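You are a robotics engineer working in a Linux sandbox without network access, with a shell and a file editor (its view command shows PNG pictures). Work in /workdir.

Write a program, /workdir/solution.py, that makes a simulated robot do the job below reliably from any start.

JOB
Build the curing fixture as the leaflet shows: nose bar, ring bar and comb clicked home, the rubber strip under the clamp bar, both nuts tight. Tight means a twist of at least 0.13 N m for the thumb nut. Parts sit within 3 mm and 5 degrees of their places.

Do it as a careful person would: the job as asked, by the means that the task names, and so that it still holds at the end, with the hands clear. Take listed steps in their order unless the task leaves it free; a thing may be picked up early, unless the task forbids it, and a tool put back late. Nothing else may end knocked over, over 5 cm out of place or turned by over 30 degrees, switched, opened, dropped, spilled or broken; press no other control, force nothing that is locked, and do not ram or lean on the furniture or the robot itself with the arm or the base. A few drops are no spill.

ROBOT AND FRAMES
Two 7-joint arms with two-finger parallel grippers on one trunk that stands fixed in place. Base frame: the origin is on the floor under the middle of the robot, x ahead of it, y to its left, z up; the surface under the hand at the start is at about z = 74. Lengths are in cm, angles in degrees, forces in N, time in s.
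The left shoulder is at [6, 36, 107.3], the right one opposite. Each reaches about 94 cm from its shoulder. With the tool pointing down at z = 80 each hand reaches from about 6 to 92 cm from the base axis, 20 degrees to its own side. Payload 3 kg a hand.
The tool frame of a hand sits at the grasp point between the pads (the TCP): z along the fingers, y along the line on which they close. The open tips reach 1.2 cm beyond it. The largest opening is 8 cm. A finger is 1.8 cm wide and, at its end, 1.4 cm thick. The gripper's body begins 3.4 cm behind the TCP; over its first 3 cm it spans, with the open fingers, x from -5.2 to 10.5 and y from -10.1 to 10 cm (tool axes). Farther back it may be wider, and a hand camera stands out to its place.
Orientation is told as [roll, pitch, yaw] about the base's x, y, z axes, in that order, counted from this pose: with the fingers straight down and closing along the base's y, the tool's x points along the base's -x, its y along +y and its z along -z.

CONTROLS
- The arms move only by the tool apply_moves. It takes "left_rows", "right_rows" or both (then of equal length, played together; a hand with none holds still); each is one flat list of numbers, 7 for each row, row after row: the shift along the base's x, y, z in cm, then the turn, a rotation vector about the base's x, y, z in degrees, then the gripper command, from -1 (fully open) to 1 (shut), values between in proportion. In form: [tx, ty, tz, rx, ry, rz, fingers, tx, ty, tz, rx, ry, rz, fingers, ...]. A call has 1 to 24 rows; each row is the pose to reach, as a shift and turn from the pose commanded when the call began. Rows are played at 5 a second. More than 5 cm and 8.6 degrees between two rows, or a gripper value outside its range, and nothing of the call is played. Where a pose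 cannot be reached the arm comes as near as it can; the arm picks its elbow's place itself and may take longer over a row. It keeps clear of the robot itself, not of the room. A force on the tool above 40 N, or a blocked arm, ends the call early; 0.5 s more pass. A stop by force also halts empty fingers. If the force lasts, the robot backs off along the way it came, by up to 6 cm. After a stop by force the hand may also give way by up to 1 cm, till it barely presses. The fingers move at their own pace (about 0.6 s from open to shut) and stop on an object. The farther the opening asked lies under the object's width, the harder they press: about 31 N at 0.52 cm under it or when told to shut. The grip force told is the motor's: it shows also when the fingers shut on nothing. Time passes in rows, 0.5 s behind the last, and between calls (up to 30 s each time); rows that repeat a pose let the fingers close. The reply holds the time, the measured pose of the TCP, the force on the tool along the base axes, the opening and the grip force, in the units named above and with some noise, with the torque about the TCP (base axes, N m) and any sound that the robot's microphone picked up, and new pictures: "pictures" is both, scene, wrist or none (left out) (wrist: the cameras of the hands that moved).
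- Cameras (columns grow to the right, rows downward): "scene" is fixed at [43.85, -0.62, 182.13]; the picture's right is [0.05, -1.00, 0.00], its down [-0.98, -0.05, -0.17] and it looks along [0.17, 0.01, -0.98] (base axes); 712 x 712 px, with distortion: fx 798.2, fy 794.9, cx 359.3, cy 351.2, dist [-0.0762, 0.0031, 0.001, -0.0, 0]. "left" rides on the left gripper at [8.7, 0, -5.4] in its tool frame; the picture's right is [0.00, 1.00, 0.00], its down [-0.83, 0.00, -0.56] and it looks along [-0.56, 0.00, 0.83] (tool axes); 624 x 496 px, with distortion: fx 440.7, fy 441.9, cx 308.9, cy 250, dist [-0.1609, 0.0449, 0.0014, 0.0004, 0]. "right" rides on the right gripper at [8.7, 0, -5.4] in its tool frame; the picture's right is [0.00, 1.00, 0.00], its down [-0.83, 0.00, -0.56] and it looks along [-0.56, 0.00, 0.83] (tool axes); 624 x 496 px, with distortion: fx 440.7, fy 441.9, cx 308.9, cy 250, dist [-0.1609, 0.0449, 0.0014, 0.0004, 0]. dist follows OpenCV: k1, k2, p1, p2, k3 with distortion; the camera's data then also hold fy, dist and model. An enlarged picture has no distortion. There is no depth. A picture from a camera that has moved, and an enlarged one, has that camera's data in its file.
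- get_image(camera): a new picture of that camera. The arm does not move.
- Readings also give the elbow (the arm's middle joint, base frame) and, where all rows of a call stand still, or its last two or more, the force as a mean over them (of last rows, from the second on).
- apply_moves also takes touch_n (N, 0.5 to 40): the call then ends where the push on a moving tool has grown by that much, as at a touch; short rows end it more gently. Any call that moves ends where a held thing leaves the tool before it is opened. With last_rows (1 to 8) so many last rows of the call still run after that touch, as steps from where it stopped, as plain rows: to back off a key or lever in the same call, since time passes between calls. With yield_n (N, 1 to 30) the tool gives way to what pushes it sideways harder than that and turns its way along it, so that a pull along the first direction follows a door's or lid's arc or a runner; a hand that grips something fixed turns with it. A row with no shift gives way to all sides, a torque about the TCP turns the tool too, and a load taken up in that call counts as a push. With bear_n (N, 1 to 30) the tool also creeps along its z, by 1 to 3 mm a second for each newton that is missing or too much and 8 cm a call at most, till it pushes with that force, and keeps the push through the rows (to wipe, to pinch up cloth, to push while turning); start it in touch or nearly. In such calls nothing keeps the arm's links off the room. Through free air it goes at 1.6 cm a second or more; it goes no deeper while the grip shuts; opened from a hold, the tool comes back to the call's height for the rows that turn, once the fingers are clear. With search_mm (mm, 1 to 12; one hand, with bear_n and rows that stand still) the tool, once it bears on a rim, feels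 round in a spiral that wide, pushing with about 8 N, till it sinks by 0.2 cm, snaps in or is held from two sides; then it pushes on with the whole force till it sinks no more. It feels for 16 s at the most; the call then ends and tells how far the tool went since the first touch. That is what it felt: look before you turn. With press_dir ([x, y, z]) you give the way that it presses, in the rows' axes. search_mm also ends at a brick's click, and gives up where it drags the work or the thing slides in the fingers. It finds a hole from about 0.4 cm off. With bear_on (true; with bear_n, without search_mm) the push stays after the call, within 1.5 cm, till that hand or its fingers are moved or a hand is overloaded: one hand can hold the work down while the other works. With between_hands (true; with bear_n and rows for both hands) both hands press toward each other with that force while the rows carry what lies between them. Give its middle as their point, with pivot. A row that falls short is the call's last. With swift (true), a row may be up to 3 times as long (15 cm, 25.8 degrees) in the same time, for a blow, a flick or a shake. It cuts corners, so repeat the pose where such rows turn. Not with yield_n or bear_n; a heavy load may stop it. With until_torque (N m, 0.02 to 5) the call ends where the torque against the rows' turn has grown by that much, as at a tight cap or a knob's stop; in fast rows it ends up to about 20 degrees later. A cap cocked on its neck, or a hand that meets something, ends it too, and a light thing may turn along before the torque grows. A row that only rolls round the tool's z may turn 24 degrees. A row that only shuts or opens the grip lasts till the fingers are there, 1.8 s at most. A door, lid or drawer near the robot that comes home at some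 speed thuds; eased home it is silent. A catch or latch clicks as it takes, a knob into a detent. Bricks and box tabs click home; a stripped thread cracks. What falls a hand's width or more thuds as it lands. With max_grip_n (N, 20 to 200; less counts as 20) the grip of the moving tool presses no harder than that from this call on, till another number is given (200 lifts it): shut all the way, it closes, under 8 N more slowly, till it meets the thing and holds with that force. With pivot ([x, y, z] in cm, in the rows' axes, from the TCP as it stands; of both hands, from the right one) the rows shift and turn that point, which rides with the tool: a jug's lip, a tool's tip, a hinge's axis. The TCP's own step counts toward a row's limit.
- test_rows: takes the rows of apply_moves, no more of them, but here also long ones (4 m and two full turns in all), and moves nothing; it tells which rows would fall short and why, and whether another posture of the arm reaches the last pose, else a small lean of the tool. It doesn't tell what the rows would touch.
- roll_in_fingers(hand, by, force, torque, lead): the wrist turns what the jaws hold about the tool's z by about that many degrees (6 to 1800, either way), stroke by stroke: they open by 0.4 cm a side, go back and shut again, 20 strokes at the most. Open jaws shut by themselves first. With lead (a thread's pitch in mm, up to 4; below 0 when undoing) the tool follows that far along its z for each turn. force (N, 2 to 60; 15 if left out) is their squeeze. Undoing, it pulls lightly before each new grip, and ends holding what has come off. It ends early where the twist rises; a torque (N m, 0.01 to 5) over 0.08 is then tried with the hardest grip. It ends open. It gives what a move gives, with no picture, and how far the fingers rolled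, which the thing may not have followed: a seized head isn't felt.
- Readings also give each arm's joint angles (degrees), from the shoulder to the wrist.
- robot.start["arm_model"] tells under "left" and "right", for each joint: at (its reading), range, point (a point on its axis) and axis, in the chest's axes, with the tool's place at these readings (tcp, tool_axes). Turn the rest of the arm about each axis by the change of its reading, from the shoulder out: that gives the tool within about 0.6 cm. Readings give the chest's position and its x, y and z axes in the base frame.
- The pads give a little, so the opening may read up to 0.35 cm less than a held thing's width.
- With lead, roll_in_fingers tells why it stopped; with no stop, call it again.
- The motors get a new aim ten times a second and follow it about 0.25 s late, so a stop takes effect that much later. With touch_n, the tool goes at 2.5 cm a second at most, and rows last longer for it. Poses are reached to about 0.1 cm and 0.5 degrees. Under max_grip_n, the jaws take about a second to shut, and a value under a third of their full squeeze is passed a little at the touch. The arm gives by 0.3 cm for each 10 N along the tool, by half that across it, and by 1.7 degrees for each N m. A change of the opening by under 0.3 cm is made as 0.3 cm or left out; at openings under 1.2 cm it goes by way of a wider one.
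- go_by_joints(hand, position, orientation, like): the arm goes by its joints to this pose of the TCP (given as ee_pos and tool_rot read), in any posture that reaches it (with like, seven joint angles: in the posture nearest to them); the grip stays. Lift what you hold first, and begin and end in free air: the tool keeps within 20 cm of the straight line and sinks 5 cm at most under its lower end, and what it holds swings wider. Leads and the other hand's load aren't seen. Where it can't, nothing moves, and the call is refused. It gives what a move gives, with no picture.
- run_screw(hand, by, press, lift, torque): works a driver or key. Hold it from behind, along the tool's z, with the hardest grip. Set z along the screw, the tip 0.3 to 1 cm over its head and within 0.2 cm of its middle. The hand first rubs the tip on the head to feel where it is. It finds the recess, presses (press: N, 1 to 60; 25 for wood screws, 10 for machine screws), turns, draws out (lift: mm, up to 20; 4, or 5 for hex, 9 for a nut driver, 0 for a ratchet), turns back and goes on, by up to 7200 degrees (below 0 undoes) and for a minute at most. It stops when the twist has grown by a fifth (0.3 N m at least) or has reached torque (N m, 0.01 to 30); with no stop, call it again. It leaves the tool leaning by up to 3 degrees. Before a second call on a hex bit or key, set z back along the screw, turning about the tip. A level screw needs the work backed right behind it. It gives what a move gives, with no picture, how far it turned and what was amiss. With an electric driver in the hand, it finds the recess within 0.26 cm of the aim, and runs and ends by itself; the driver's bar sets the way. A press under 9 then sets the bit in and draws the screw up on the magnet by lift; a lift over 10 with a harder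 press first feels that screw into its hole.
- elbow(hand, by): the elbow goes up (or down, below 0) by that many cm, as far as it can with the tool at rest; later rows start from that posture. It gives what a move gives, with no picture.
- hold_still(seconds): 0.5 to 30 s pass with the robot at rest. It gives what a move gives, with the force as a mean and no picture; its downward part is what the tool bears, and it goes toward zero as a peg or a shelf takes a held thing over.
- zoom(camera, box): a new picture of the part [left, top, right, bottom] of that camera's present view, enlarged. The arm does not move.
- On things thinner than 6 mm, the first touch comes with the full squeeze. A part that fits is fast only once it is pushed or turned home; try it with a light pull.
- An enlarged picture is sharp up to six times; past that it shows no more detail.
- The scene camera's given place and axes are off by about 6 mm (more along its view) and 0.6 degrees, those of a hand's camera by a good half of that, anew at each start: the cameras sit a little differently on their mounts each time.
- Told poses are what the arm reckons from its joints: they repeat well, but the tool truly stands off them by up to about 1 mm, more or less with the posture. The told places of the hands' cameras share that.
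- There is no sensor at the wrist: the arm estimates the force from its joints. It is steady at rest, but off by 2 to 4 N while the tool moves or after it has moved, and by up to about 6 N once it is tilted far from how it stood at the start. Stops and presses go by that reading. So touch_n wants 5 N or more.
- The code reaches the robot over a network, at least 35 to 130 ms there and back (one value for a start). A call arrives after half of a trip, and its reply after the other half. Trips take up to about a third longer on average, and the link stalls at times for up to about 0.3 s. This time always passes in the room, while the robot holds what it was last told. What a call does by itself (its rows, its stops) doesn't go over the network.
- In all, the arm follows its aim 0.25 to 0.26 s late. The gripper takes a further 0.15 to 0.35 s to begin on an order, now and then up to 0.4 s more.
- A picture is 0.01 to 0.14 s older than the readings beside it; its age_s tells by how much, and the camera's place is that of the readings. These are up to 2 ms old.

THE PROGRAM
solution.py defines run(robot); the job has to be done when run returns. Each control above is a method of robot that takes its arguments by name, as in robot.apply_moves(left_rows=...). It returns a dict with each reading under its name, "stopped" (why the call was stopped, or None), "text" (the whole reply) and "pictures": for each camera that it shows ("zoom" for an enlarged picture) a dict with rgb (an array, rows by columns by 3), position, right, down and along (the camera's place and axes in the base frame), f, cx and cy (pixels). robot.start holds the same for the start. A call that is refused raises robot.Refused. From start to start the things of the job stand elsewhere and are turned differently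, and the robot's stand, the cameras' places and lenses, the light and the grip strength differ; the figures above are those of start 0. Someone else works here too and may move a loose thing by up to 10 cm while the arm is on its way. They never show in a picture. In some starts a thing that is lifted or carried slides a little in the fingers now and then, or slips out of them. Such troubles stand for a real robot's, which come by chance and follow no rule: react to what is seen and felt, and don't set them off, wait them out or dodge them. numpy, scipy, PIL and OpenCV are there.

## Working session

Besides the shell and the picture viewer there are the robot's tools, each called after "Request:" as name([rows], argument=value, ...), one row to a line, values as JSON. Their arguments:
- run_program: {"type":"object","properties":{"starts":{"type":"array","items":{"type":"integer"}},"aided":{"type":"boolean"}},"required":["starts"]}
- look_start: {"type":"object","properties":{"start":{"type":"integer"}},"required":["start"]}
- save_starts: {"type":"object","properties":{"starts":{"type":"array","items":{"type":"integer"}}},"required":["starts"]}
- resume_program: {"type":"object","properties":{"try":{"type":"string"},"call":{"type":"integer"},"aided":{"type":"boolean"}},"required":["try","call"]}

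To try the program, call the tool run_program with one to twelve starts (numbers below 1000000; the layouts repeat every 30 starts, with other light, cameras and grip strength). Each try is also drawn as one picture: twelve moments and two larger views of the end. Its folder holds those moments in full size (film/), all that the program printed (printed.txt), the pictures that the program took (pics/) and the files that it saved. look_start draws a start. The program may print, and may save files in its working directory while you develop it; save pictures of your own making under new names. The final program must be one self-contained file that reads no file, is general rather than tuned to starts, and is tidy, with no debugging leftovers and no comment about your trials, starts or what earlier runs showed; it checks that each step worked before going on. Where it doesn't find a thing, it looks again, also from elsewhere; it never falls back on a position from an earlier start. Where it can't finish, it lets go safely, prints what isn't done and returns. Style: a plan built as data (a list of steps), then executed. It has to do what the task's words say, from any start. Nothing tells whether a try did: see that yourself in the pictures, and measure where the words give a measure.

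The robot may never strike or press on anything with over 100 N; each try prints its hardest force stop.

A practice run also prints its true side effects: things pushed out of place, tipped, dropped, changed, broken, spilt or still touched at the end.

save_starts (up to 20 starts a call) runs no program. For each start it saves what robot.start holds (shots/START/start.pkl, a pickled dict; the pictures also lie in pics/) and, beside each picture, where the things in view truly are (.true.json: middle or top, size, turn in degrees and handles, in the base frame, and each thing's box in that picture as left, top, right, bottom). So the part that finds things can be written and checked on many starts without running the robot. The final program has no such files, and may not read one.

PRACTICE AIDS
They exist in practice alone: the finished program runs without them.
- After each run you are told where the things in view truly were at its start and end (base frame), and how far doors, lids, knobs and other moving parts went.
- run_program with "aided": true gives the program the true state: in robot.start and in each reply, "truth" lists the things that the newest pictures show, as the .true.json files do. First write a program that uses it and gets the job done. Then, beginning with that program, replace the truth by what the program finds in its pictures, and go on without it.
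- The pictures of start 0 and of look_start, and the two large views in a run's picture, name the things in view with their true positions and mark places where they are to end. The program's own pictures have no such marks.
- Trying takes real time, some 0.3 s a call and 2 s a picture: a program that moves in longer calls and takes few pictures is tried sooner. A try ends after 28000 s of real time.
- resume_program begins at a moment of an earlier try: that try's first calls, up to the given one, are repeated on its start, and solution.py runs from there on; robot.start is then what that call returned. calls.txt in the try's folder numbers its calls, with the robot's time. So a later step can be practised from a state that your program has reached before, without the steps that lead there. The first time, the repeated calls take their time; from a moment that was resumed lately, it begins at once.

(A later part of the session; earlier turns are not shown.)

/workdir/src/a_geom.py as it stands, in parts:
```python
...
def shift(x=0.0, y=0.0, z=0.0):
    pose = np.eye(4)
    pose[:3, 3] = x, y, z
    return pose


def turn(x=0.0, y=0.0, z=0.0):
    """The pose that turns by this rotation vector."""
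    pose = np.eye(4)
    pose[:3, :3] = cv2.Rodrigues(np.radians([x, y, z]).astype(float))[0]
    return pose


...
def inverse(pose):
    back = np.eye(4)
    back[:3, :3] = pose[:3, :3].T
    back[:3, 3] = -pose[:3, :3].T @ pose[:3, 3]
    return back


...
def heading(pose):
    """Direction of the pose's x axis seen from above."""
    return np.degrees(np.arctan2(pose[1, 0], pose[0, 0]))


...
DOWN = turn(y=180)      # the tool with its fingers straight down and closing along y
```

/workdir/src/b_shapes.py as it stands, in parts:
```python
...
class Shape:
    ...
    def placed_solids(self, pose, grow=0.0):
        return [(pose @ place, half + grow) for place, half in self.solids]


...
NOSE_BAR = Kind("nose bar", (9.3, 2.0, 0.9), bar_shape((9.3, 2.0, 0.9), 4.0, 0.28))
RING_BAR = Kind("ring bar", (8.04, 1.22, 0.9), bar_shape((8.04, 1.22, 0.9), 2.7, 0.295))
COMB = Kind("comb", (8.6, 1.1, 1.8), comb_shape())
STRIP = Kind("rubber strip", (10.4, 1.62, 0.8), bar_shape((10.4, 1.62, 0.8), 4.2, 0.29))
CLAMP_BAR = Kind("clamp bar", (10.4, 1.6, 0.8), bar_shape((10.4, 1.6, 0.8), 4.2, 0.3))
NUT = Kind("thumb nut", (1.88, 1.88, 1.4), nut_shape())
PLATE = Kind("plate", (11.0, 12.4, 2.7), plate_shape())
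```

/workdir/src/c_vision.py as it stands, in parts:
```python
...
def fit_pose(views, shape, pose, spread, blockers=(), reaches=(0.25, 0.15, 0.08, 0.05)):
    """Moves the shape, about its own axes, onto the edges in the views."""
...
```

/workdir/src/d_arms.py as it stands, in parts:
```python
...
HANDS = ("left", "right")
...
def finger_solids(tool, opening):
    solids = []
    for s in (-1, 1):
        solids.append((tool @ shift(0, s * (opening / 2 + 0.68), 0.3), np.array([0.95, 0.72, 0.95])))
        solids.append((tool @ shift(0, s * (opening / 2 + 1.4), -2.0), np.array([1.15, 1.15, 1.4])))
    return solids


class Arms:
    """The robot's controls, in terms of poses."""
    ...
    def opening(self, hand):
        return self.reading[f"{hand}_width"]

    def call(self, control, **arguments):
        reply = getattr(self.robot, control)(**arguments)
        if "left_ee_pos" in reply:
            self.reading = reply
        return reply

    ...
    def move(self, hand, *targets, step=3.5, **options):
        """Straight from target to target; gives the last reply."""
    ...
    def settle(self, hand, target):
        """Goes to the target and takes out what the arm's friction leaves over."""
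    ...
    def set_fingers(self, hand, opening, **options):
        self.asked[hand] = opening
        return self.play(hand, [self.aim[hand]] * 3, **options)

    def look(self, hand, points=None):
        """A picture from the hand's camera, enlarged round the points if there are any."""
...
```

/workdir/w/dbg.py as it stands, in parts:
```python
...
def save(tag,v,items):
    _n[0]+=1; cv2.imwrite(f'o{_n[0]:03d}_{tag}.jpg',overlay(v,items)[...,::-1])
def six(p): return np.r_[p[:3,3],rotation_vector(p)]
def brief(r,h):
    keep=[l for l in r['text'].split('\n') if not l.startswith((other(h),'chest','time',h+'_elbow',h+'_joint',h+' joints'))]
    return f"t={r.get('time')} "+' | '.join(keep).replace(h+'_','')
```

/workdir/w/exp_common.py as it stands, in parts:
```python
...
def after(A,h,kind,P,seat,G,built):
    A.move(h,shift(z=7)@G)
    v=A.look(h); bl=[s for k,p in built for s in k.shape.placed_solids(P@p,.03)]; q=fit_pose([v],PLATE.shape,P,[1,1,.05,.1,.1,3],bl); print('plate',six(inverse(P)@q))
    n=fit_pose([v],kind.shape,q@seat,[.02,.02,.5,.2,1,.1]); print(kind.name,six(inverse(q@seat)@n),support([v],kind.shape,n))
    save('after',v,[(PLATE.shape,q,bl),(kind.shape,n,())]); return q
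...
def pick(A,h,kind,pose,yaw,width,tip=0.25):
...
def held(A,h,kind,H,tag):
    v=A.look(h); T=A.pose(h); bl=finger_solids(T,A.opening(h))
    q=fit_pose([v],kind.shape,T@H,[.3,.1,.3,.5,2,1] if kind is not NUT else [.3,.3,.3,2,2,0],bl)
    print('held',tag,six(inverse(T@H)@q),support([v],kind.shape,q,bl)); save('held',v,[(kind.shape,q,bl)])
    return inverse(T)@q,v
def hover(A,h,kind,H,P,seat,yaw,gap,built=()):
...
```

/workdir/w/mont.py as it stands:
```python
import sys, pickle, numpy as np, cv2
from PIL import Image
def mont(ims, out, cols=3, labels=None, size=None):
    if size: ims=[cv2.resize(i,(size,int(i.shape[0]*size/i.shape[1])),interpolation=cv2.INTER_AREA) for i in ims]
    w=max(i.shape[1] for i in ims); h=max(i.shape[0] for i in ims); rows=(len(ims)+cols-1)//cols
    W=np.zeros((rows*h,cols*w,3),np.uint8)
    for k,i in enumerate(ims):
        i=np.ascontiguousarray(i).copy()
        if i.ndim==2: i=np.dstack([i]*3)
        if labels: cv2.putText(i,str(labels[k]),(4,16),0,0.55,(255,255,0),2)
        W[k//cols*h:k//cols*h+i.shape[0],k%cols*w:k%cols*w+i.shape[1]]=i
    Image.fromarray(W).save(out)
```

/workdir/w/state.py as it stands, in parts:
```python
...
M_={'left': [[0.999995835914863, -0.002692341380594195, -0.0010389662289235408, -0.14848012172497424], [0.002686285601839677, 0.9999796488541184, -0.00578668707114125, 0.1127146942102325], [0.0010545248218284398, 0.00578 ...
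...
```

```bash
cd /workdir; cat w/dbg.py w/exp_common.py w/state.py w/exp3.py w/show.py
```

```text
import pickle
np.set_printoptions(precision=3, suppress=True, linewidth=170)
def overlay(v,items,blockers=(),scale=1.5,within=0.045):
    im=cv2.resize(v.rgb,None,fx=scale,fy=scale,interpolation=cv2.INTER_CUBIC)
    for s,pose,bl in items:
        m=match_edges(v,s,pose,within,bl)
        if m:
            u=v.project(carry(pose,m.points)); ok=m.found&(np.abs(m.misses(pose))<np.maximum(within,1/m.scale))
            for a,o in zip(u,ok): cv2.circle(im,tuple(int(round(((k+.5)*scale-.5)*16)) for k in a),18,(0,255,255) if o else (255,0,0),-1,cv2.LINE_AA,4)
    return im
_n=[0]
def save(tag,v,items):
    _n[0]+=1; cv2.imwrite(f'o{_n[0]:03d}_{tag}.jpg',overlay(v,items)[...,::-1])
def six(p): return np.r_[p[:3,3],rotation_vector(p)]
def brief(r,h):
    keep=[l for l in r['text'].split('\n') if not l.startswith((other(h),'chest','time',h+'_elbow',h+'_joint',h+' joints'))]
    return f"t={r.get('time')} "+' | '.join(keep).replace(h+'_','')
def viewpoint(point, yaw, pitch, dist):
    cam = turn(z=yaw) @ turn(y=pitch) @ DOWN @ CAMERA
    cam[:3, 3] = np.array(point) - dist * cam[:3, 2]
    return cam @ inverse(CAMERA)
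def corners(kind, pose, margin):
    return carry(pose, np.array(list(itertools.product((-1,1),repeat=3))) * (np.array(kind.size)/2+margin))
def calibrate(A, h, P, yaws):
    V=[]; PP=[]
    for yaw,pitch,side in yaws:
        A.move(h, viewpoint(P[:3,3], yaw, pitch, 23)@shift(y=side))
        v=A.look(h, corners(PLATE,P,1.5))
        q=search_pose(v,PLATE.shape,P,grid(x=(1.6,.2),y=(1.6,.2),z=(1.2,.4),yaw=(2,2)),.2)
        q=fit_pose([v],PLATE.shape,q,[1,1,1,.5,.5,3],reaches=(.4,.25,.15,.08,.05))
        print('cal view',six(inverse(P)@q),support([v],PLATE.shape,q)); V.append(v); PP.append(inverse(v.told)@q)
    from scipy.optimize import least_squares
    def res(x): return np.concatenate([six(inverse(P@nudge([x[0],x[1],0,0,0,x[2]]))@v.told@nudge(x[3:])@q)*[1,1,.5,.1,.1,.3] for v,q in zip(V,PP)]+[x[3:]*.03])
    s=least_squares(res,np.zeros(9)); print('calib',s.x,np.abs(s.fun).max())
    def pl(x): return P@nudge([x[0],x[1],0,0,0,x[2]])
    def match(x,reach):
        for v in V: v.pose=v.told@nudge(x[3:9])
        return [match_edges(v,PLATE.shape,pl(x),reach) for v in V]
    def misses(x,ms): return np.concatenate([m.misses(pl(x),m.view.told@nudge(x[3:9])) for m in ms])
    x=adjust(match,misses,[5,5,5,.6,.6,.6,.4,.4,.4],start=s.x,reaches=(.15,.08,.05)); match(x,.05); print('joint',x,[round(support([v],PLATE.shape,pl(x))[0],2) for v in V])
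    A.mount[h]=nudge(x[3:]); return pl(x)
def press(A,h,G,start,force=25):
    A.settle(h,shift(z=start)@G); print('goal',six(G@DOWN),brief(A.reading,h))
    r=A.move(h,shift(z=-1.2)@G,step=.2,touch_n=force); print('pressed',round(A.pose(h)[2,3]-G[2,3],2),brief(r,h))
def after(A,h,kind,P,seat,G,built):
    A.move(h,shift(z=7)@G)
    v=A.look(h); bl=[s for k,p in built for s in k.shape.placed_solids(P@p,.03)]; q=fit_pose([v],PLATE.shape,P,[1,1,.05,.1,.1,3],bl); print('plate',six(inverse(P)@q))
    n=fit_pose([v],kind.shape,q@seat,[.02,.02,.5,.2,1,.1]); print(kind.name,six(inverse(q@seat)@n),support([v],kind.shape,n))
    save('after',v,[(PLATE.shape,q,bl),(kind.shape,n,())]); return q
def truth_pose(t, z):
    p=shift(t['centre'][0],t['centre'][1],z)@turn(z=t['yaw'])
    return p@turn(x=90) if t['tilt']==90 else p
def pick(A,h,kind,pose,yaw,width,tip=0.25):
    G=shift(pose[0,3],pose[1,3],BENCH+TIPS+tip)@turn(z=yaw)@DOWN
    A.asked[h]=8
    cur=A.aim[h]; A.move(h,shift(z=max(0,84-cur[2,3]))@cur,shift(z=8.5)@G)
    v=A.look(h); bl=finger_solids(A.pose(h),8)
    flat=shift(*pose[:3,3]); lie=inverse(flat)@pose
    q=fit_pose([v],kind.shape,pose,[1,1,.02,.05,.05,3] if abs(pose[2,2])>.5 else [1,.02,1,.05,3,.05],bl)
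    print('part',kind.name,six(inverse(pose)@q),support([v],kind.shape,q,bl)); save('part',v,[(kind.shape,q,bl)])
    G=shift(q[0,3],q[1,3],BENCH+TIPS+tip)@turn(z=yaw+(wrap(heading(q)-yaw,180) if kind is not NUT else 0))@DOWN
    A.asked[h]=width+1.4
    A.move(h,shift(z=2)@G); A.settle(h,G)
    r=A.set_fingers(h,0); print(brief(r,h))
    H=inverse(A.pose(h))@q; print('held exp',six(H))
    H=held(A,h,kind,H,'onbench')[0]
    A.move(h,shift(z=7.5)@G)
    return H
def held(A,h,kind,H,tag):
    v=A.look(h); T=A.pose(h); bl=finger_solids(T,A.opening(h))
    q=fit_pose([v],kind.shape,T@H,[.3,.1,.3,.5,2,1] if kind is not NUT else [.3,.3,.3,2,2,0],bl)
    print('held',tag,six(inverse(T@H)@q),support([v],kind.shape,q,bl)); save('held',v,[(kind.shape,q,bl)])
    return inverse(T)@q,v
def hover(A,h,kind,H,P,seat,yaw,gap,built=()):
    if abs(wrap(heading(P@seat@inverse(H)@DOWN)-yaw))>90: seat=seat@turn(z=180)
    def tool(P,H):
        t=P@seat@inverse(H)
        q=shift(*t[:3,3])@turn(z=heading(t@DOWN))@DOWN
        return shift(*((P@seat)[:3,3]-(q@H)[:3,3]))@q
    G=tool(P,H); A.move(h,shift(z=83-G[2,3])@G,shift(z=gap)@G)
    H,v=held(A,h,kind,H,'hover'); T=A.pose(h)
    bl=finger_solids(T,A.opening(h))+kind.shape.placed_solids(T@H,.05)+[s for k,p in built for s in k.shape.placed_solids(P@p,.03)]
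    q=fit_pose([v],PLATE.shape,P,[1,1,.05,.1,.1,3],bl); print('plate',six(inverse(P)@q),support([v],PLATE.shape,q,bl))
    save('hover',v,[(PLATE.shape,q,bl),(kind.shape,T@H,finger_solids(T,A.opening(h)))])
    return tool(q,H),q,H
P_=np.array([[-0.9864277460419268, 0.16419419940094512, 0.0007528092229905026, 50.504474073736866], [-0.16419357648397478, -0.9864277911095284, 0.0008260557957261532, -3.1307053675372014], [0.0008782255090011594, 0.0006912379179501145, 0.999999375454853, 76.77657023129319], [0.0, 0.0, 0.0, 1.0]])
M_={'left': [[0.999995835914863, -0.002692341380594195, -0.0010389662289235408, -0.14848012172497424], [0.002686285601839677, 0.9999796488541184, -0.00578668707114125, 0.1127146942102325], [0.0010545248218284398, 0.005783872014862067, 0.9999827172516113, -1.0017750596624413], [0.0, 0.0, 0.0, 1.0]], 'right': [[0.9999753536528491, 0.005211400089354352, -0.004704614327232532, 0.2942236941833765], [-0.005229211393722082, 0.9999791772324286, -0.003781593547035744, -0.2767362294297164], [0.004684808967192934, 0.0038061017674114648, 0.9999817829112073, -0.2581756671407619], [0.0, 0.0, 0.0, 1.0]]}

H_=np.array([[0.9999933678905393, 0.0029885436205307, 0.0020815335609796503, -0.07690357956649052], [-0.002066531881278095, -0.005014072523617784, 0.9999852941532247, 0.04467486356158901], [0.0029989366317012263, -0.9999829636967604, -0.005007863349069572, 0.7899273296944926], [0.0, 0.0, 0.0, 1.0]]
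)
def resume(robot,asked):
    st=dict(robot.hold_still(seconds=.5)); st['pictures']={h:robot.get_image(camera=h)['pictures'][h] for h in HANDS}
    class R:
        start=st
        def __getattr__(s,k): return getattr(robot,k)
    A=Arms(R()); A.mount={k:np.array(v) for k,v in M_.items()}; A.asked.update(asked); return A
def run(robot):
    A=resume(robot,{'right':0}); H=H_; h='right'; g='left'
    P=shift(P_[0,3],P_[1,3],76.7)@turn(z=heading(P_)); built=[(NOSE_BAR,shift(0,4.8,.65)),(RING_BAR,shift(0,1.6,.65))]
    A.move(h,shift(47,-20,92)@turn(z=90)@DOWN); C=A.pose(h)@H; mid=C[:3,3]
    B=shift(*(mid+[0,3.9,0]))@turn(x=-90)@turn(z=-90)@DOWN
    B0=B@turn(z=-90)
    for end in (90,-90,-150):
        poses=[A.aim[g]]
        for t in (B0@shift(z=-8),B0,B0@turn(z=end)): poses+=between(poses[-1],t,15,30)
        print(end,robot.test_rows(left_rows=A.rows(g,poses[1:]))['text'])
    A.asked[g]=3
    r=A.move(g,B0@shift(z=-8)); print(r['text'])
    v=A.look(g); bl=finger_solids(A.pose(h),1.8)+finger_solids(A.pose(g),3); q=fit_pose([v],COMB.shape,C,[.2,.2,.2,.2,.2,.2],bl); print('seen by B',six(inverse(C)@q)); save('B',v,[(COMB.shape,q,bl)])
    A.move(g,B0@shift(z=-2.5)); A.settle(g,B0); print(brief(A.reading,g))
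    r=A.set_fingers(g,0); print(brief(r,g)); print(brief(r,h))
    HB=inverse(A.pose(g))@C
    r=A.set_fingers(h,4); print(brief(r,h))
    end=min((90,-90),key=lambda e:-(B0@turn(z=e)@HB)[2,2]); print('end',end)
    r=A.move(g,B0@turn(z=end)); print(r['text'])
    C=A.pose(g)@HB
    v=A.look(h); bl=finger_solids(A.pose(h),4)+finger_solids(A.pose(g),1.1); q=fit_pose([v],COMB.shape,C,[.2,.2,.2,1,1,1],bl); print('seen by A',six(inverse(C)@q)); save('A',v,[(COMB.shape,q,bl)])
    G=shift(*(q[:3,3]+[0,0,TIPS-.05]))@turn(z=90)@DOWN
    A.settle(h,G); r=A.set_fingers(h,0); print(brief(r,h)); H=inverse(A.pose(h))@q
    r=A.set_fingers(g,3); print(brief(r,g)); A.move(g,A.aim[g]@shift(z=-10)); A.move(g,shift(45,42,100)@DOWN)
    H,_=held(A,h,COMB,H,'regrasped'); print(six(H@DOWN))
    seat=shift(0,-1.4,.9)
    G,P,H=hover(A,h,COMB,H,P,seat,10,1.3,built); A.settle(h,shift(z=1.0)@G)
    r=A.move(h,G,step=.15,touch_n=6); print('touch',round(A.pose(h)[2,3]-G[2,3],2),brief(r,h))
    print(brief(A.set_fingers(h,1.5),h)); P=after(A,h,COMB,P,seat,G,built); P=shift(P[0,3],P[1,3],76.7)@turn(z=heading(P))
    A.set_fingers(h,0)
    for k,s,top in ((COMB,seat,1.8),(RING_BAR,shift(0,1.6,.45),.9),(NOSE_BAR,shift(0,4.8,.45),.9)):
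        G=P@shift(0,s[1,3],top+TIPS)@turn(z=180)@DOWN
        A.move(h,shift(z=1.5)@G,shift(z=.5)@G)
        if k is NOSE_BAR:
            r=A.play(h,[A.aim[h]]*10,bear_n=28); print(k.name,round(A.pose(h)[2,3]-G[2,3],2),brief(r,h))
        else:
            for j in range(10):
                r=A.play(h,[shift(z=.3-.15*j)@G]); A.aim[h]=shift(z=.3-.15*j)@G; print(k.name,round(.3-.15*j,2),round(A.pose(h)[2,3]-G[2,3],2),r[h+'_force'],r.get('heard'),r['stopped'])
                if r['stopped'] or r[h+'_force'][2]>28: break
        A.move(h,shift(z=1.5)@G); P=after(A,h,k,P,s,G,built); P=shift(P[0,3],P[1,3],76.7)@turn(z=heading(P))
    print('STATE',P.tolist())
import sys,glob; sys.path.insert(0,'w')
from mont import *
fs=[f for a in sys.argv[3:] for f in sorted(glob.glob(a))]
mont([np.array(Image.open(f).convert('RGB')) for f in fs],'w/a.png',int(sys.argv[1]),[f.split('/')[-1][:-4] for f in fs],size=int(sys.argv[2]))
```

View /workdir/start0/pics/000_scene.png

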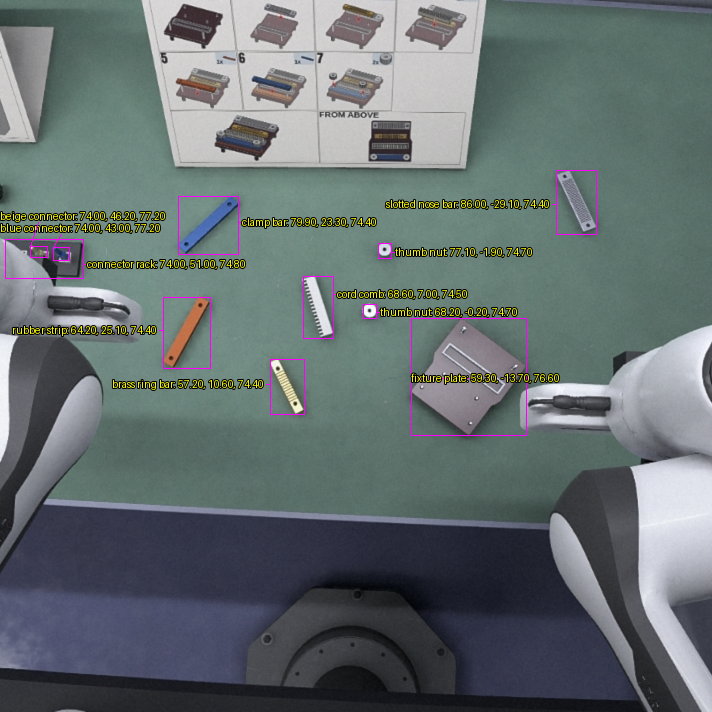

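```bash
cd /workdir; ls runs/009_start1 runs/009_start1/film | head -80; tail -30 runs/009_start1/printed.txt; cat shots/1/pics/*scene*.true.json | head -80; ls shots/1/pics; cat w/mont.py
```

```text
runs/009_start1:
calls.txt
film
film.png
o001_B.jpg
o002_A.jpg
o003_held.jpg
o004_held.jpg
o005_hover.jpg
o006_after.jpg
o007_after.jpg
o008_after.jpg
o009_after.jpg
pics
printed.txt
solution.py

runs/009_start1/film:
00_0s.png
01_16s.png
02_29s.png
03_48s.png
04_64s.png
05_75s.png
06_87s.png
07_100s.png
08_113s.png
09_138s.png
10_155s.png
11_170s.png
plate [-0.035  0.031  0.024  0.029  0.023  0.077]
comb [ 0.004  0.006  0.071 -0.006  0.42   0.012] (np.float64(0.7466666666666667), 225)
comb 0.3 0.28 [0.3, 1.6, 1.1] None None
comb 0.15 0.2 [-0.2, 1.2, 2.5] None None
comb 0.0 0.2 [-1.2, 0.6, 5.4] None None
comb -0.15 0.19 [-2.7, -0.7, 10.0] None None
comb -0.3 0.18 [-3.6, -1.4, 12.7] None None
comb -0.45 0.18 [-4.5, -2.1, 15.0] None None
comb -0.6 0.17 [-5.9, -3.4, 19.5] None None
comb -0.75 0.16 [-5.7, -1.9, 21.0] None None
comb -0.9 0.08 [-6.8, -3.0, 24.3] snap None
comb -1.05 0.08 [-8.1, -5.4, 27.3] None None
plate [-0.021 -0.043  0.018  0.028  0.01  -0.063]
comb [ 0.007 -0.01  -0.091  0.002  0.644  0.005] (np.float64(0.726457399103139), 223)
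ring bar 0.3 0.26 [0.2, 1.7, 0.8] None None
ring bar 0.15 0.22 [0.2, 1.7, 2.5] None None
ring bar 0.0 0.22 [-1.0, 0.8, 5.9] None None
ring bar -0.15 0.21 [-2.5, -0.4, 10.5] None None
ring bar -0.3 0.2 [-3.3, -1.1, 12.9] None None
ring bar -0.45 0.2 [-4.1, -1.6, 15.4] None None
ring bar -0.6 0.19 [-5.6, -2.7, 19.8] None None
ring bar -0.75 0.19 [-6.5, -3.5, 22.5] None None
ring bar -0.9 0.18 [-7.9, -4.6, 26.8] None None
ring bar -1.05 0.09 [-9.6, -5.3, 28.2] snap None
plate [-0.022 -0.022  0.011  0.043  0.007  0.055]
ring bar [ 0.    -0.005  0.057 -0.014  0.018  0.03 ] (np.float64(0.9295774647887324), 213)
nose bar 0.1 t=168.3 ee_pos: [51.27, -8.0, 78.9] | tool_rot: [-0.2, -0.1, 9.7] | force: [-9.2, -3.2, 27.7] | mean force: [-8.03, -2.46, 24.18] | wrist_torque: [-0.42, 0.23, 0.19] | width: 0.0 | grasp_force: 26.5 | heard: snap
plate [ 0.008  0.004  0.019  0.031 -0.03   0.146]
nose bar [ 0.008 -0.009  0.07   0.008  0.454 -0.023] (np.float64(0.8507462686567164), 201)
STATE [[-0.9855930951953443, 0.16913382483483605, 0.0, 50.48304184194969], [-0.16913382483483605, -0.9855930951953443, 0.0, -3.271261564338293], [0.0, 0.0, 0.9999999999999999, 76.7], [0.0, 0.0, 0.0, 1.0]]
{"time_s": 0.0, "things": [{"name": "fixture plate", "centre": [50.5, -3.4, 76.6], "size": [11.0, 12.4, 5.2], "yaw": -170.0, "tilt": 0, "foot_top_z": [74.0, 79.1], "box": [377, 355, 508, 472]}, {"name": "rubber strip", "centre": [55.1, 11.7, 74.4], "size": [10.4, 1.6, 0.8], "yaw": -110.0, "tilt": 0, "foot_top_z": [74.0, 74.8], "box": [266, 392, 353, 417]}, {"name": "clamp bar", "centre": [62.2, 30.1, 74.4], "size": [10.4, 1.6, 0.8], "yaw": -60.0, "tilt": 0, "foot_top_z": [74.0, 74.8], "box": [111, 347, 188, 412]}, {"name": "slotted nose bar", "centre": [40.4, -17.4, 74.4], "size": [9.3, 2.0, 0.9], "yaw": 145.0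, "tilt": 0, "foot_top_z": [74.0, 74.9], "box": [556, 432, 598, 512]}, {"name": "brass ring bar", "centre": [66.8, 21.8, 74.4], "size": [8.0, 1.2, 0.9], "yaw": -177.0, "tilt": 0, "foot_top_z": [74.0, 74.9], "box": [200, 300, 224, 363]}, {"name": "cord comb", "centre": [57.5, -23.4, 74.5], "size": [8.6, 1.1, 1.8], "yaw": -135.0, "tilt": 90, "foot_top_z": [74.0, 75.1], "box": [582, 328, 617, 354]}, {"name": "thumb nut", "centre": [64.2, 4.0, 74.7], "size": [1.9, 1.9, 1.4], "yaw": -137.0, "tilt": 0, "foot_top_z": [74.0, 75.4], "box": [349, 313, 364, 330]}, {"name": "thumb nut", "centre": [62.4, -0.4, 74.7], "size": [1.9, 1.9, 1.4], "yaw": 53.0, "tilt": 0, "foot_top_z": [74.0, 75.4], "box": [387, 319, 402, 336]}, {"name": "blue connector", "centre": [59.0, 43.0, 77.2], "size": [0.9, 0.7, 4.9], "yaw": -90.0, "tilt": 0, "foot_top_z": [74.8, 79.7]}, {"name": "beige connector", "centre": [59.0, 46.2, 77.2], "size": [0.9, 0.7, 4.9], "yaw": -90.0, "tilt": 0, "foot_top_z": [74.8, 79.7]}, {"name": "blue connector", "centre": [59.0, 49.4, 77.2], "size": [0.9, 0.7, 4.9], "yaw": -90.0, "tilt": 0, "foot_top_z": [74.8, 79.7]}, {"name": "teal connector", "centre": [59.0, 52.6, 77.2], "size": [0.9, 0.7, 4.9], "yaw": -90.0, "tilt": 0, "foot_top_z": [74.8, 79.7]}, {"name": "connector rack", "centre": [59.0, 51.0, 74.8], "size": [19.6, 5.0, 1.6], "yaw": -90.0, "tilt": 0, "foot_top_z": [74.0, 75.6]}, {"name": "beige connector", "centre": [59.0, 55.8, 77.2], "size": [0.9, 0.7, 4.9], "yaw": -90.0, "tilt": 0, "foot_top_z": [74.8, 79.7]}, {"name": "holder knob", "centre": [68.5, 55.0, 75.4], "size": [3.2, 3.2, 2.8], "yaw": -90.0, "tilt": 0, "foot_top_z": [74.0, 76.8]}, {"name": "leaflet", "centre": [85.1, -1.2, 87.3], "size": [42.0, 19.3, 26.5], "yaw": -84.0, "tilt": 0, "foot_top_z": [74.0, 100.5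], "box": [154, -14, 536, 279]}]}000_left.json
000_left.png
000_left.true.json
000_right.json
000_right.png
000_right.true.json
000_scene.json
000_scene.png
000_scene.true.json
import sys, pickle, numpy as np, cv2
from PIL import Image
def mont(ims, out, cols=3, labels=None, size=None):
    if size: ims=[cv2.resize(i,(size,int(i.shape[0]*size/i.shape[1])),interpolation=cv2.INTER_AREA) for i in ims]
    w=max(i.shape[1] for i in ims); h=max(i.shape[0] for i in ims); rows=(len(ims)+cols-1)//cols
    W=np.zeros((rows*h,cols*w,3),np.uint8)
    for k,i in enumerate(ims):
        i=np.ascontiguousarray(i).copy()
        if i.ndim==2: i=np.dstack([i]*3)
        if labels: cv2.putText(i,str(labels[k]),(4,16),0,0.55,(255,255,0),2)
        W[k//cols*h:k//cols*h+i.shape[0],k%cols*w:k%cols*w+i.shape[1]]=i
    Image.fromarray(W).save(out)
```

```bash
cd /workdir; cat > w/exp4.py <<'EOF'
def resume(robot,asked):
    st=dict(robot.hold_still(seconds=.5)); st['pictures']={h:robot.get_image(camera=h)['pictures'][h] for h in HANDS}
    class R:
        start=st
        def __getattr__(s,k): return getattr(robot,k)
    A=Arms(R()); A.mount={k:np.array(v) for k,v in M_.items()}; A.asked.update(asked); return A
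def lvl(P): return shift(P[0,3],P[1,3],76.7)@turn(z=heading(P))
def run(robot):
    A=resume(robot,{'right':0}); h='right'
    P=shift(50.483,-3.271,76.7)@turn(z=-170.26); built=[(NOSE_BAR,shift(0,4.8,.52)),(RING_BAR,shift(0,1.6,.52)),(COMB,shift(0,-1.4,.9))]
    for kind,pose,yaw,seat in ((STRIP,shift(55.1,11.7,74.4)@turn(z=-110),70,shift(0,-4.7,.4)),(CLAMP_BAR,shift(62.2,30.1,74.4)@turn(z=-60),120,shift(0,-4.7,1.2))):
        if kind is CLAMP_BAR:
            A.move(h,shift(45,-42,100)@DOWN); h='left'; yaw=-60
        H=pick(A,h,kind,pose,yaw,1.6)
        G,P,H=hover(A,h,kind,H,P,seat,10,2.44-(seat[2,3]-.4)+.5,built); P=lvl(P); top=2.44-(seat[2,3]-.4)
        A.settle(h,shift(z=top+.25)@G)
        r=A.move(h,shift(z=.6)@G,step=.2,touch_n=6); print('touch',round(A.pose(h)[2,3]-G[2,3],2),brief(r,h))
        held(A,h,kind,H,'on')
        print(brief(A.set_fingers(h,2.1),h)); P=lvl(after(A,h,kind,P,seat,G,built)); built.append((kind,seat))
    A.move(h,shift(45,42,100)@DOWN); h='right'
    H=pick(A,h,NUT,shift(62.4,-.4,74.7),10,1.9)
    print('H',six(H@DOWN))
    seat=shift(4.2,-4.7,2.44+.7)@turn(z=180)
    G,P,H=hover(A,h,NUT,H,P,seat,10,.8,built); P=lvl(P)
    A.settle(h,shift(z=.3)@G)
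    r=A.move(h,shift(z=-1)@G,step=.1,touch_n=5); print('touch',round(A.pose(h)[2,3]-G[2,3],2),brief(r,h))
    print('STATE',P.tolist(),G.tolist(),H.tolist())
EOF
cat src/a_geom.py src/b_shapes.py src/c_vision.py src/d_arms.py w/dbg.py w/exp_common.py w/state.py w/exp4.py > solution.py
```

```text
(no output)
```

Request:
resume_program(try="009_start1", call=138)

```text
start 1: the program ran to its end; ended at 239 s after 58 calls; force stops 0; side effects: cf nut1 is still touched; picture: runs/010_start1/film.png
truly, at the start (base frame, cm): fixture plate middle [50.5, -3.4, 76.6], turned -170.0 degrees; rubber strip middle [55.1, 11.7, 74.4], turned -110.0 degrees; clamp bar middle [62.2, 30.1, 74.4], turned -60.0 degrees; slotted nose bar middle [40.4, -17.4, 74.4], turned 145.0 degrees; brass ring bar middle [66.8, 21.8, 74.4], turned -177.0 degrees; cord comb middle [57.5, -23.4, 74.5], turned -135.0 degrees; thumb nut middle [64.2, 4.0, 74.7], turned -137.0 degrees; thumb nut middle [62.4, -0.4, 74.7], turned 53.0 degrees; blue connector middle [59.0, 43.0, 77.2], turned -90.0 degrees; beige connector middle [59.0, 46.2, 77.2], turned -90.0 degrees; blue connector middle [59.0, 49.4, 77.2], turned -90.0 degrees; teal connector middle [59.0, 52.6, 77.2], turned -90.0 degrees; connector rack middle [59.0, 51.0, 74.8], turned -90.0 degrees; beige connector middle [59.0, 55.8, 77.2], turned -90.0 degrees; holder knob middle [68.5, 55.0, 75.4], turned -90.0 degrees; leaflet middle [85.1, -1.2, 87.3], turned -84.0 degrees
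truly, at the end (base frame, cm): fixture plate middle [50.5, -3.2, 76.6], turned -170.0 degrees; rubber strip middle [49.7, 1.4, 77.1], turned -171.0 degrees; clamp bar middle [49.7, 1.5, 77.9], turned 9.0 degrees; slotted nose bar middle [51.3, -7.9, 77.2], turned -170.0 degrees; brass ring bar middle [50.7, -4.8, 77.2], turned -170.0 degrees; cord comb middle [50.2, -1.8, 77.7], turned -170.0 degrees; thumb nut middle [64.2, 4.0, 74.7], turned -137.0 degrees; thumb nut middle [45.5, 0.7, 79.5], turned 63.0 degrees; blue connector middle [59.0, 43.0, 77.2], turned -90.0 degrees; beige connector middle [59.0, 46.2, 77.2], turned -90.0 degrees; blue connector middle [59.0, 49.4, 77.2], turned -90.0 degrees; connector rack middle [59.0, 51.0, 74.8], turned -90.0 degrees; leaflet middle [85.1, -1.2, 87.3], turned -84.0 degrees
681415929), 226)
touch 1.7 t=212.8 ee_pos: [49.87, 1.4, 80.52] | tool_rot: [0.0, 0.0, 9.7] | force: [1.2, 0.5, 1.6] | wrist_torque: [-0.02, 0.23, 0.0] | width: 1.5 | grasp_force: 36.1 | stopped in row 3 (left hand): the force on the tool changed by as much as was asked; the commanded pose now lies on the row's line, as far along as the tool got
held on [ 0.002 -0.04  -0.    -0.004  0.144  0.058] (np.float64(0.9716312056737588), 141)
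t=214.6 ee_pos: [49.87, 1.41, 80.52] | tool_rot: [0.0, 0.0, 9.7] | force: [1.6, -0.3, 1.3] | mean force: [1.5, -0.18, 1.38] | wrist_torque: [-0.03, 0.21, 0.03] | width: 2.07 | grasp_force: 0.0
plate [ 0.032 -0.134  0.036  0.019  0.027 -0.157]
clamp bar [-0.003 -0.04   0.123  0.039 -0.509  0.001] (np.float64(0.8764940239043825), 251)
part thumb nut [ 0.01  -0.061  0.003  0.    -0.001 -0.073] (np.float64(0.9659090909090909), 88)
t=231.7 ee_pos: [62.39, -0.45, 75.44] | tool_rot: [-0.3, 0.4, 9.9] | force: [0.1, 1.5, 0.1] | mean force: [0.18, 1.53, 0.2] | wrist_torque: [-0.22, 0.2, 0.07] | width: 1.8 | grasp_force: 35.9
held exp [ -0.023  -0.011   0.737 -15.616 178.945  -0.523]
held onbench [-0.021 -0.012  0.036 -0.5   -0.513  0.   ] (np.float64(0.9836065573770492), 61)
H [ 0.    -0.019  0.701  0.209 -0.843  9.977]
held hover [ 0.057 -0.024 -0.021 -0.392  0.169 -0.   ] (np.float64(1.0), 61)
plate [0.074 0.123 0.043 0.011 0.02  0.049] (np.float64(0.8700787401574803), 254)
touch -0.36 t=239.0 ee_pos: [45.49, 0.68, 80.24] | tool_rot: [-0.1, 0.1, 19.8] | force: [1.2, 2.0, 1.9] | wrist_torque: [-0.3, 0.18, 0.06] | width: 1.8 | grasp_force: 35.8 | stopped in row 9 (right hand): the force on the tool changed by as much as was asked; the commanded pose now lies on the row's line, as far along as the tool got
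STATE [[-0.9859712855270343, 0.16691502064274338, 0.0, 50.52869486969421], [-0.16691502064274338, -0.9859712855270343, 0.0, -3.277759084320314], [0.0, 0.0, 0.9999999999999999, 76.7], [0.0, 0.0, 0.0, 1.0]] [[-0.9421019531633692, -0.33532657193512855, 1.1537421414119898e-16, 45.53517932674428], [-0.33532657193512855, 0.9421019531633692, 4.1065661298940986e-17, 0.6882094626994767], [-1.2246467991473532e-16, 0.0, -1.0, 80.60211492089367], [0.0, 0.0, 0.0, 1.0]] [[-0.9848046523370061, -0.17336494691552404, 0.010217236239114094, -0.05196770953588015], [-0.1732510341473963, 0.9848145977602787, 0.011148417157518572, -0.053009350059396], [-0.011994828145750213, 0.009208866338363214, -0.9998856539017428, 0.7211929695516375], [0.0, 0.0, 0.0, 1.0]]
```

```bash
cd /workdir; cut -c1-330 runs/010_start1/printed.txt; tail -22 runs/010_start1/calls.txt | cut -c1-150; python w/show.py 4 480 'runs/010_start1/o*.jpg'
```

```text
part rubber strip [ 0.053 -0.043  0.    -0.004 -0.     0.588] (np.float64(0.9590163934426229), 244)
t=180.6 ee_pos: [55.09, 11.65, 75.36] | tool_rot: [0.0, 0.2, 70.7] | force: [-0.5, 1.6, 0.8] | mean force: [-0.48, 1.68, 0.6] | wrist_torque: [-0.36, 0.03, 0.16] | width: 1.43 | grasp_force: 36.2
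held exp [ -0.002   0.05    0.96  179.996   0.176   0.314]
held onbench [-0.116 -0.012 -0.083  0.027  0.958  0.22 ] (np.float64(1.0), 109)
held hover [-0.013  0.057 -0.08  -0.037 -0.455  0.038] (np.float64(1.0), 106)
plate [-0.046  0.016  0.05   0.011  0.019 -0.055] (np.float64(0.9920318725099602), 251)
touch 2.22 t=189.5 ee_pos: [49.64, 1.3, 80.49] | tool_rot: [-0.1, -0.1, 9.2] | force: [-0.1, 0.7, 1.7] | wrist_torque: [-0.18, 0.03, 0.11] | width: 1.43 | grasp_force: 36.4 | stopped in row 5 (right hand): the force on the tool changed by as much as was asked; the commanded pose now lies on the row's line, as far along as the to
held on [ 0.016  0.057 -0.035 -0.013 -0.835 -0.208] (np.float64(0.9814814814814815), 108)
t=191.1 ee_pos: [49.65, 1.3, 80.49] | tool_rot: [0.1, 0.4, 9.2] | force: [0.0, 1.1, 0.7] | mean force: [-0.07, 1.05, 0.98] | wrist_torque: [-0.28, 0.06, 0.13] | width: 2.14 | grasp_force: 0.1
plate [ 0.026 -0.009  0.041  0.013 -0.012  0.005]
rubber strip [ 0.007 -0.033  0.074  0.012  0.067  0.019] (np.float64(0.7658730158730159), 252)
part clamp bar [-0.102  0.04  -0.001 -0.001  0.003 -0.094] (np.float64(0.9836065573770492), 244)
t=204.1 ee_pos: [62.19, 30.21, 75.44] | tool_rot: [0.0, 0.3, -60.0] | force: [2.5, 0.1, 0.2] | mean force: [2.49, 0.07, 0.41] | wrist_torque: [-0.01, 0.37, 0.17] | width: 1.5 | grasp_force: 37.0
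held exp [ -0.003  -0.007   1.041  -0.147 179.703   0.001]
held onbench [-0.002  0.024  0.106 -0.002  0.004 -0.006] (np.float64(0.9855072463768116), 138)
held hover [ 0.004  0.053  0.017 -0.021  0.128 -0.118] (np.float64(0.9856115107913669), 139)
plate [-0.13   0.018 -0.003 -0.006 -0.015  0.027] (np.float64(0.7566371681415929), 226)
touch 1.7 t=212.8 ee_pos: [49.87, 1.4, 80.52] | tool_rot: [0.0, 0.0, 9.7] | force: [1.2, 0.5, 1.6] | wrist_torque: [-0.02, 0.23, 0.0] | width: 1.5 | grasp_force: 36.1 | stopped in row 3 (left hand): the force on the tool changed by as much as was asked; the commanded pose now lies on the row's line, as far along as the tool got
held on [ 0.002 -0.04  -0.    -0.004  0.144  0.058] (np.float64(0.9716312056737588), 141)
t=214.6 ee_pos: [49.87, 1.41, 80.52] | tool_rot: [0.0, 0.0, 9.7] | force: [1.6, -0.3, 1.3] | mean force: [1.5, -0.18, 1.38] | wrist_torque: [-0.03, 0.21, 0.03] | width: 2.07 | grasp_force: 0.0
plate [ 0.032 -0.134  0.036  0.019  0.027 -0.157]
clamp bar [-0.003 -0.04   0.123  0.039 -0.509  0.001] (np.float64(0.8764940239043825), 251)
part thumb nut [ 0.01  -0.061  0.003  0.    -0.001 -0.073] (np.float64(0.9659090909090909), 88)
t=231.7 ee_pos: [62.39, -0.45, 75.44] | tool_rot: [-0.3, 0.4, 9.9] | force: [0.1, 1.5, 0.1] | mean force: [0.18, 1.53, 0.2] | wrist_torque: [-0.22, 0.2, 0.07] | width: 1.8 | grasp_force: 35.9
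held exp [ -0.023  -0.011   0.737 -15.616 178.945  -0.523]
held onbench [-0.021 -0.012  0.036 -0.5   -0.513  0.   ] (np.float64(0.9836065573770492), 61)
H [ 0.    -0.019  0.701  0.209 -0.843  9.977]
held hover [ 0.057 -0.024 -0.021 -0.392  0.169 -0.   ] (np.float64(1.0), 61)
plate [0.074 0.123 0.043 0.011 0.02  0.049] (np.float64(0.8700787401574803), 254)
touch -0.36 t=239.0 ee_pos: [45.49, 0.68, 80.24] | tool_rot: [-0.1, 0.1, 19.8] | force: [1.2, 2.0, 1.9] | wrist_torque: [-0.3, 0.18, 0.06] | width: 1.8 | grasp_force: 35.8 | stopped in row 9 (right hand): the force on the tool changed by as much as was asked; the commanded pose now lies on the row's line, as far along as the too
STATE [[-0.9859712855270343, 0.16691502064274338, 0.0, 50.52869486969421], [-0.16691502064274338, -0.9859712855270343, 0.0, -3.277759084320314], [0.0, 0.0, 0.9999999999999999, 76.7], [0.0, 0.0, 0.0, 1.0]] [[-0.9421019531633692, -0.33532657193512855, 1.1537421414119898e-16, 45.53517932674428], [-0.33532657193512855, 0.94210195316
175 211.6 s apply_moves
176 212.8 s apply_moves
177 212.9 s get_image
178 214.6 s apply_moves
179 215.6 s apply_moves
180 215.6 s get_image
181 219.2 s apply_moves
182 224.3 s apply_moves
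183 224.4 s get_image
184 226.7 s apply_moves
185 227.7 s apply_moves
186 228.5 s apply_moves
187 229.3 s apply_moves
188 230.1 s apply_moves
189 231.7 s apply_moves
190 231.8 s get_image
191 233.0 s apply_moves
192 234.8 s apply_moves
193 234.9 s get_image
194 235.8 s apply_moves
195 236.6 s apply_moves
196 239.0 s apply_moves
```

View /workdir/w/a.png

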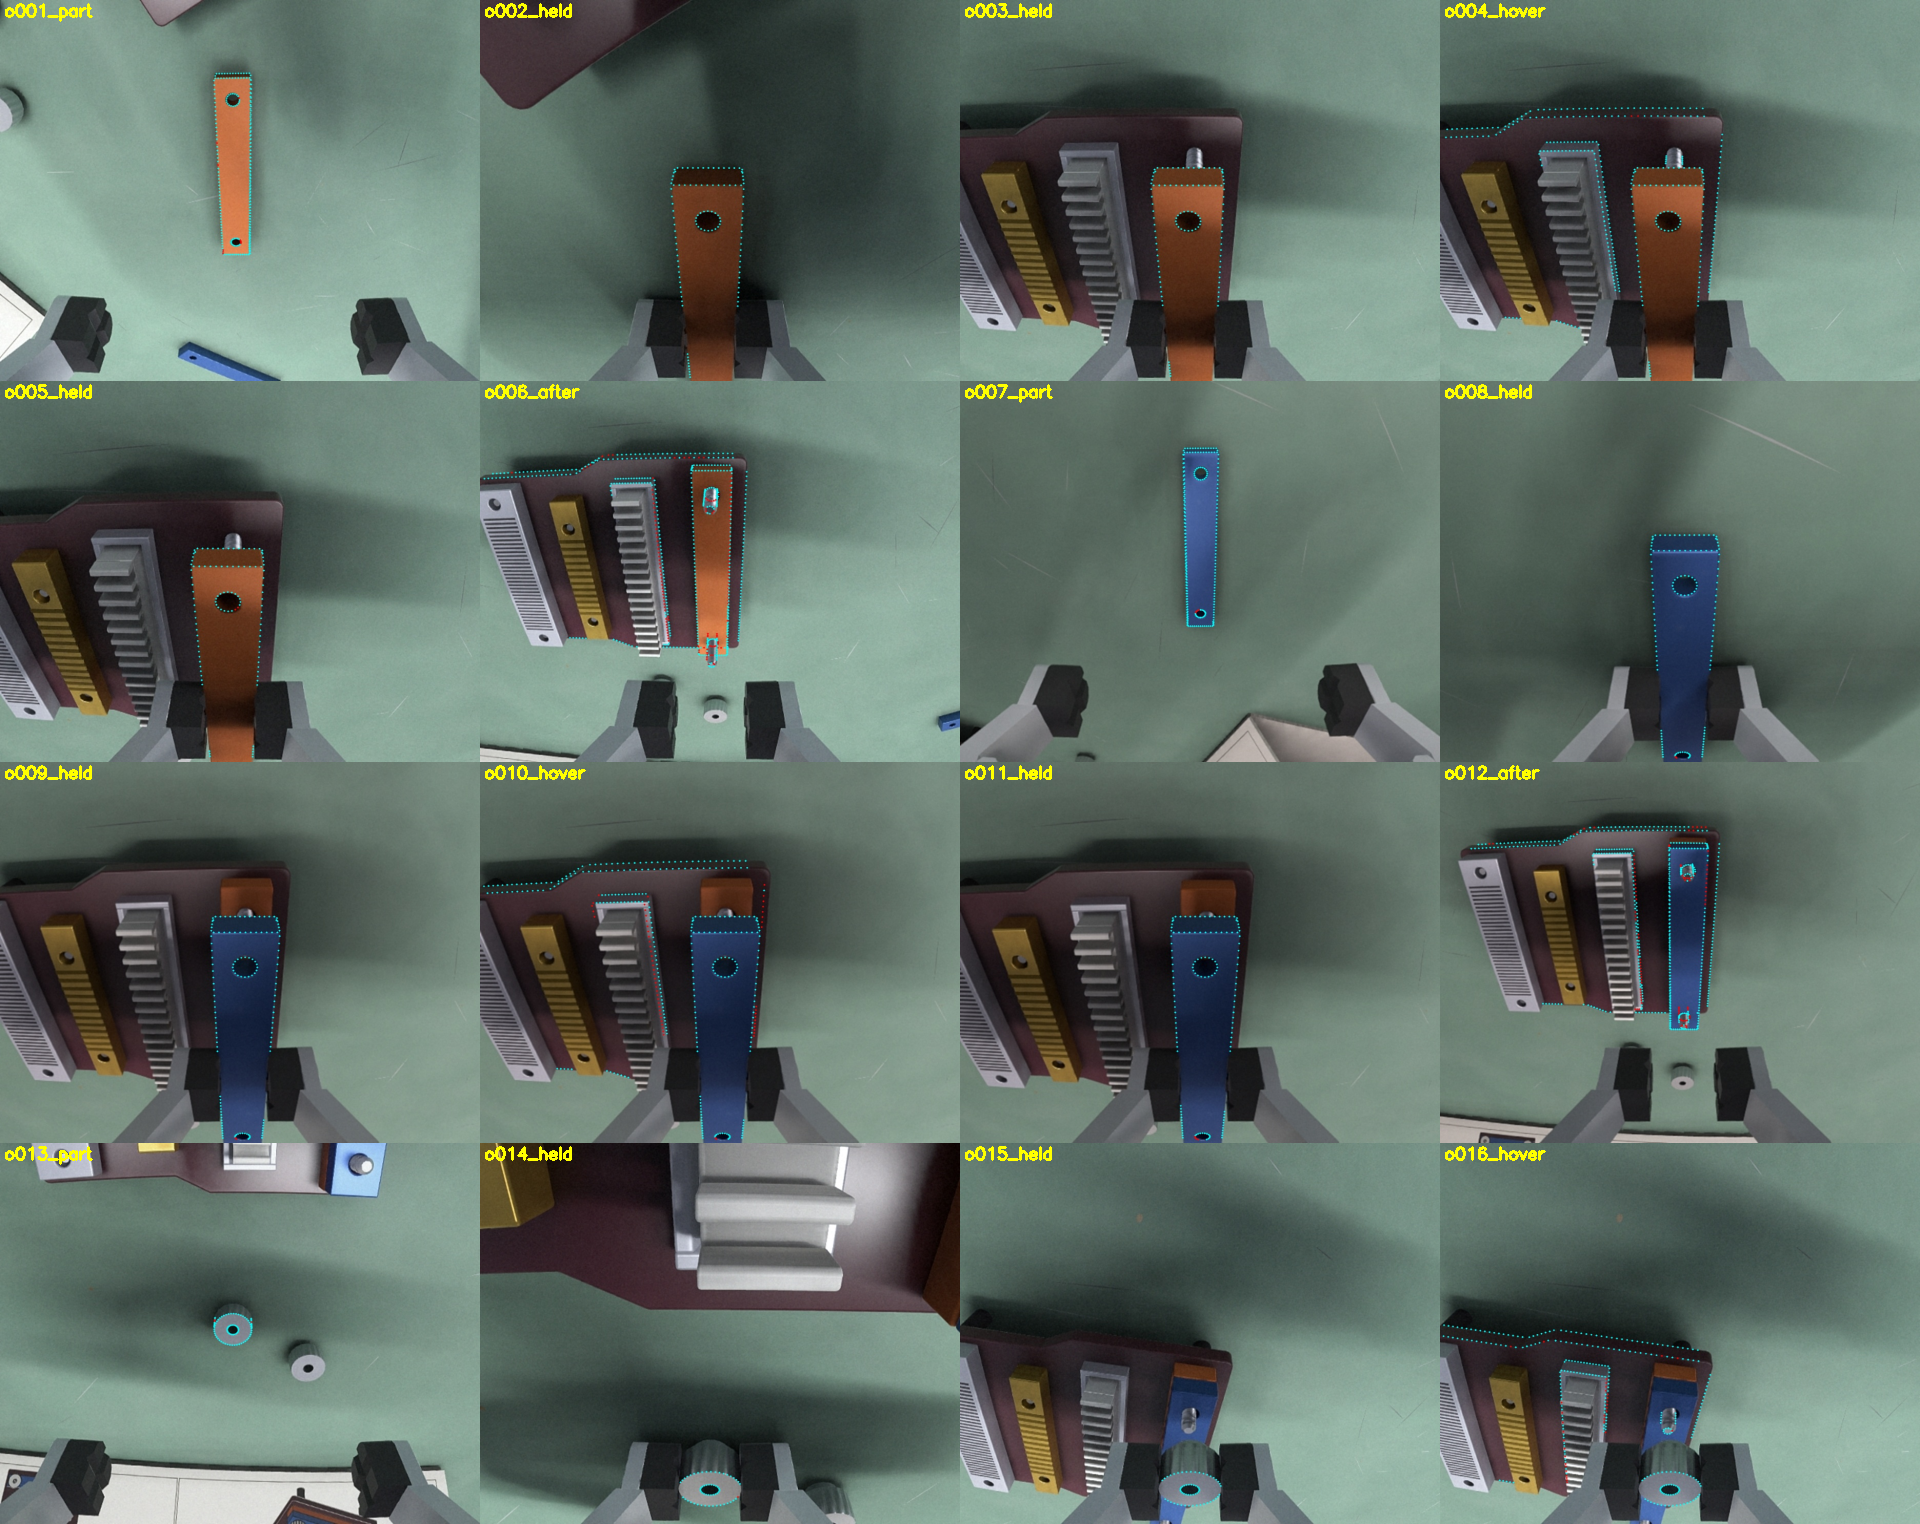

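```bash
cd /workdir; sed -n '1,8p' w/exp4.py | grep -v '^def run' > w/exp_res.py; sed -i '$d' w/exp_res.py; python - <<'EOF'
s=open('/workdir/w/exp4.py').read()
open('/workdir/w/exp_res.py','w').write(s[:s.index('def run(robot)')])
EOF
cat > w/exp5.py <<'EOF'
def run(robot):
    A=resume(robot,{'right':0}); h='right'
    P=shift(50.529,-3.278,76.7)@turn(z=-170.39); built=[(NOSE_BAR,shift(0,4.8,.52)),(RING_BAR,shift(0,1.6,.52)),(COMB,shift(0,-1.4,.9)),(STRIP,shift(0,-4.7,.4)),(CLAMP_BAR,shift(0,-4.7,1.2))]
    print(A.reading['text'])
    for k in range(4):
        r=A.call('roll_in_fingers',hand=h,by=720,force=15,torque=0.16,lead=0.8); print(r['text']); print({k:v for k,v in r.items() if k not in('text','pictures') and not k.startswith(('left','right','chest'))})
        v=A.look(h); bl=[s for k,p in built for s in k.shape.placed_solids(P@p,.03)]+finger_solids(A.pose(h),A.opening(h))
        q=fit_pose([v],PLATE.shape,P,[1,1,.05,.1,.1,3],bl); print('plate',six(inverse(P)@q))
        n=fit_pose([v],NUT.shape,shift(z=A.pose(h)[2,3]-.72-76.7)@q@shift(4.2,-4.7,0),[.03,.03,.5,1,1,0],finger_solids(A.pose(h),A.opening(h))); print('nut',six(inverse(q)@n))
        save('roll',v,[(PLATE.shape,q,bl),(NUT.shape,n,())])
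EOF
cat src/a_geom.py src/b_shapes.py src/c_vision.py src/d_arms.py w/dbg.py w/exp_common.py w/state.py w/exp_res.py w/exp5.py > solution.py
```

```text
(no output)
```

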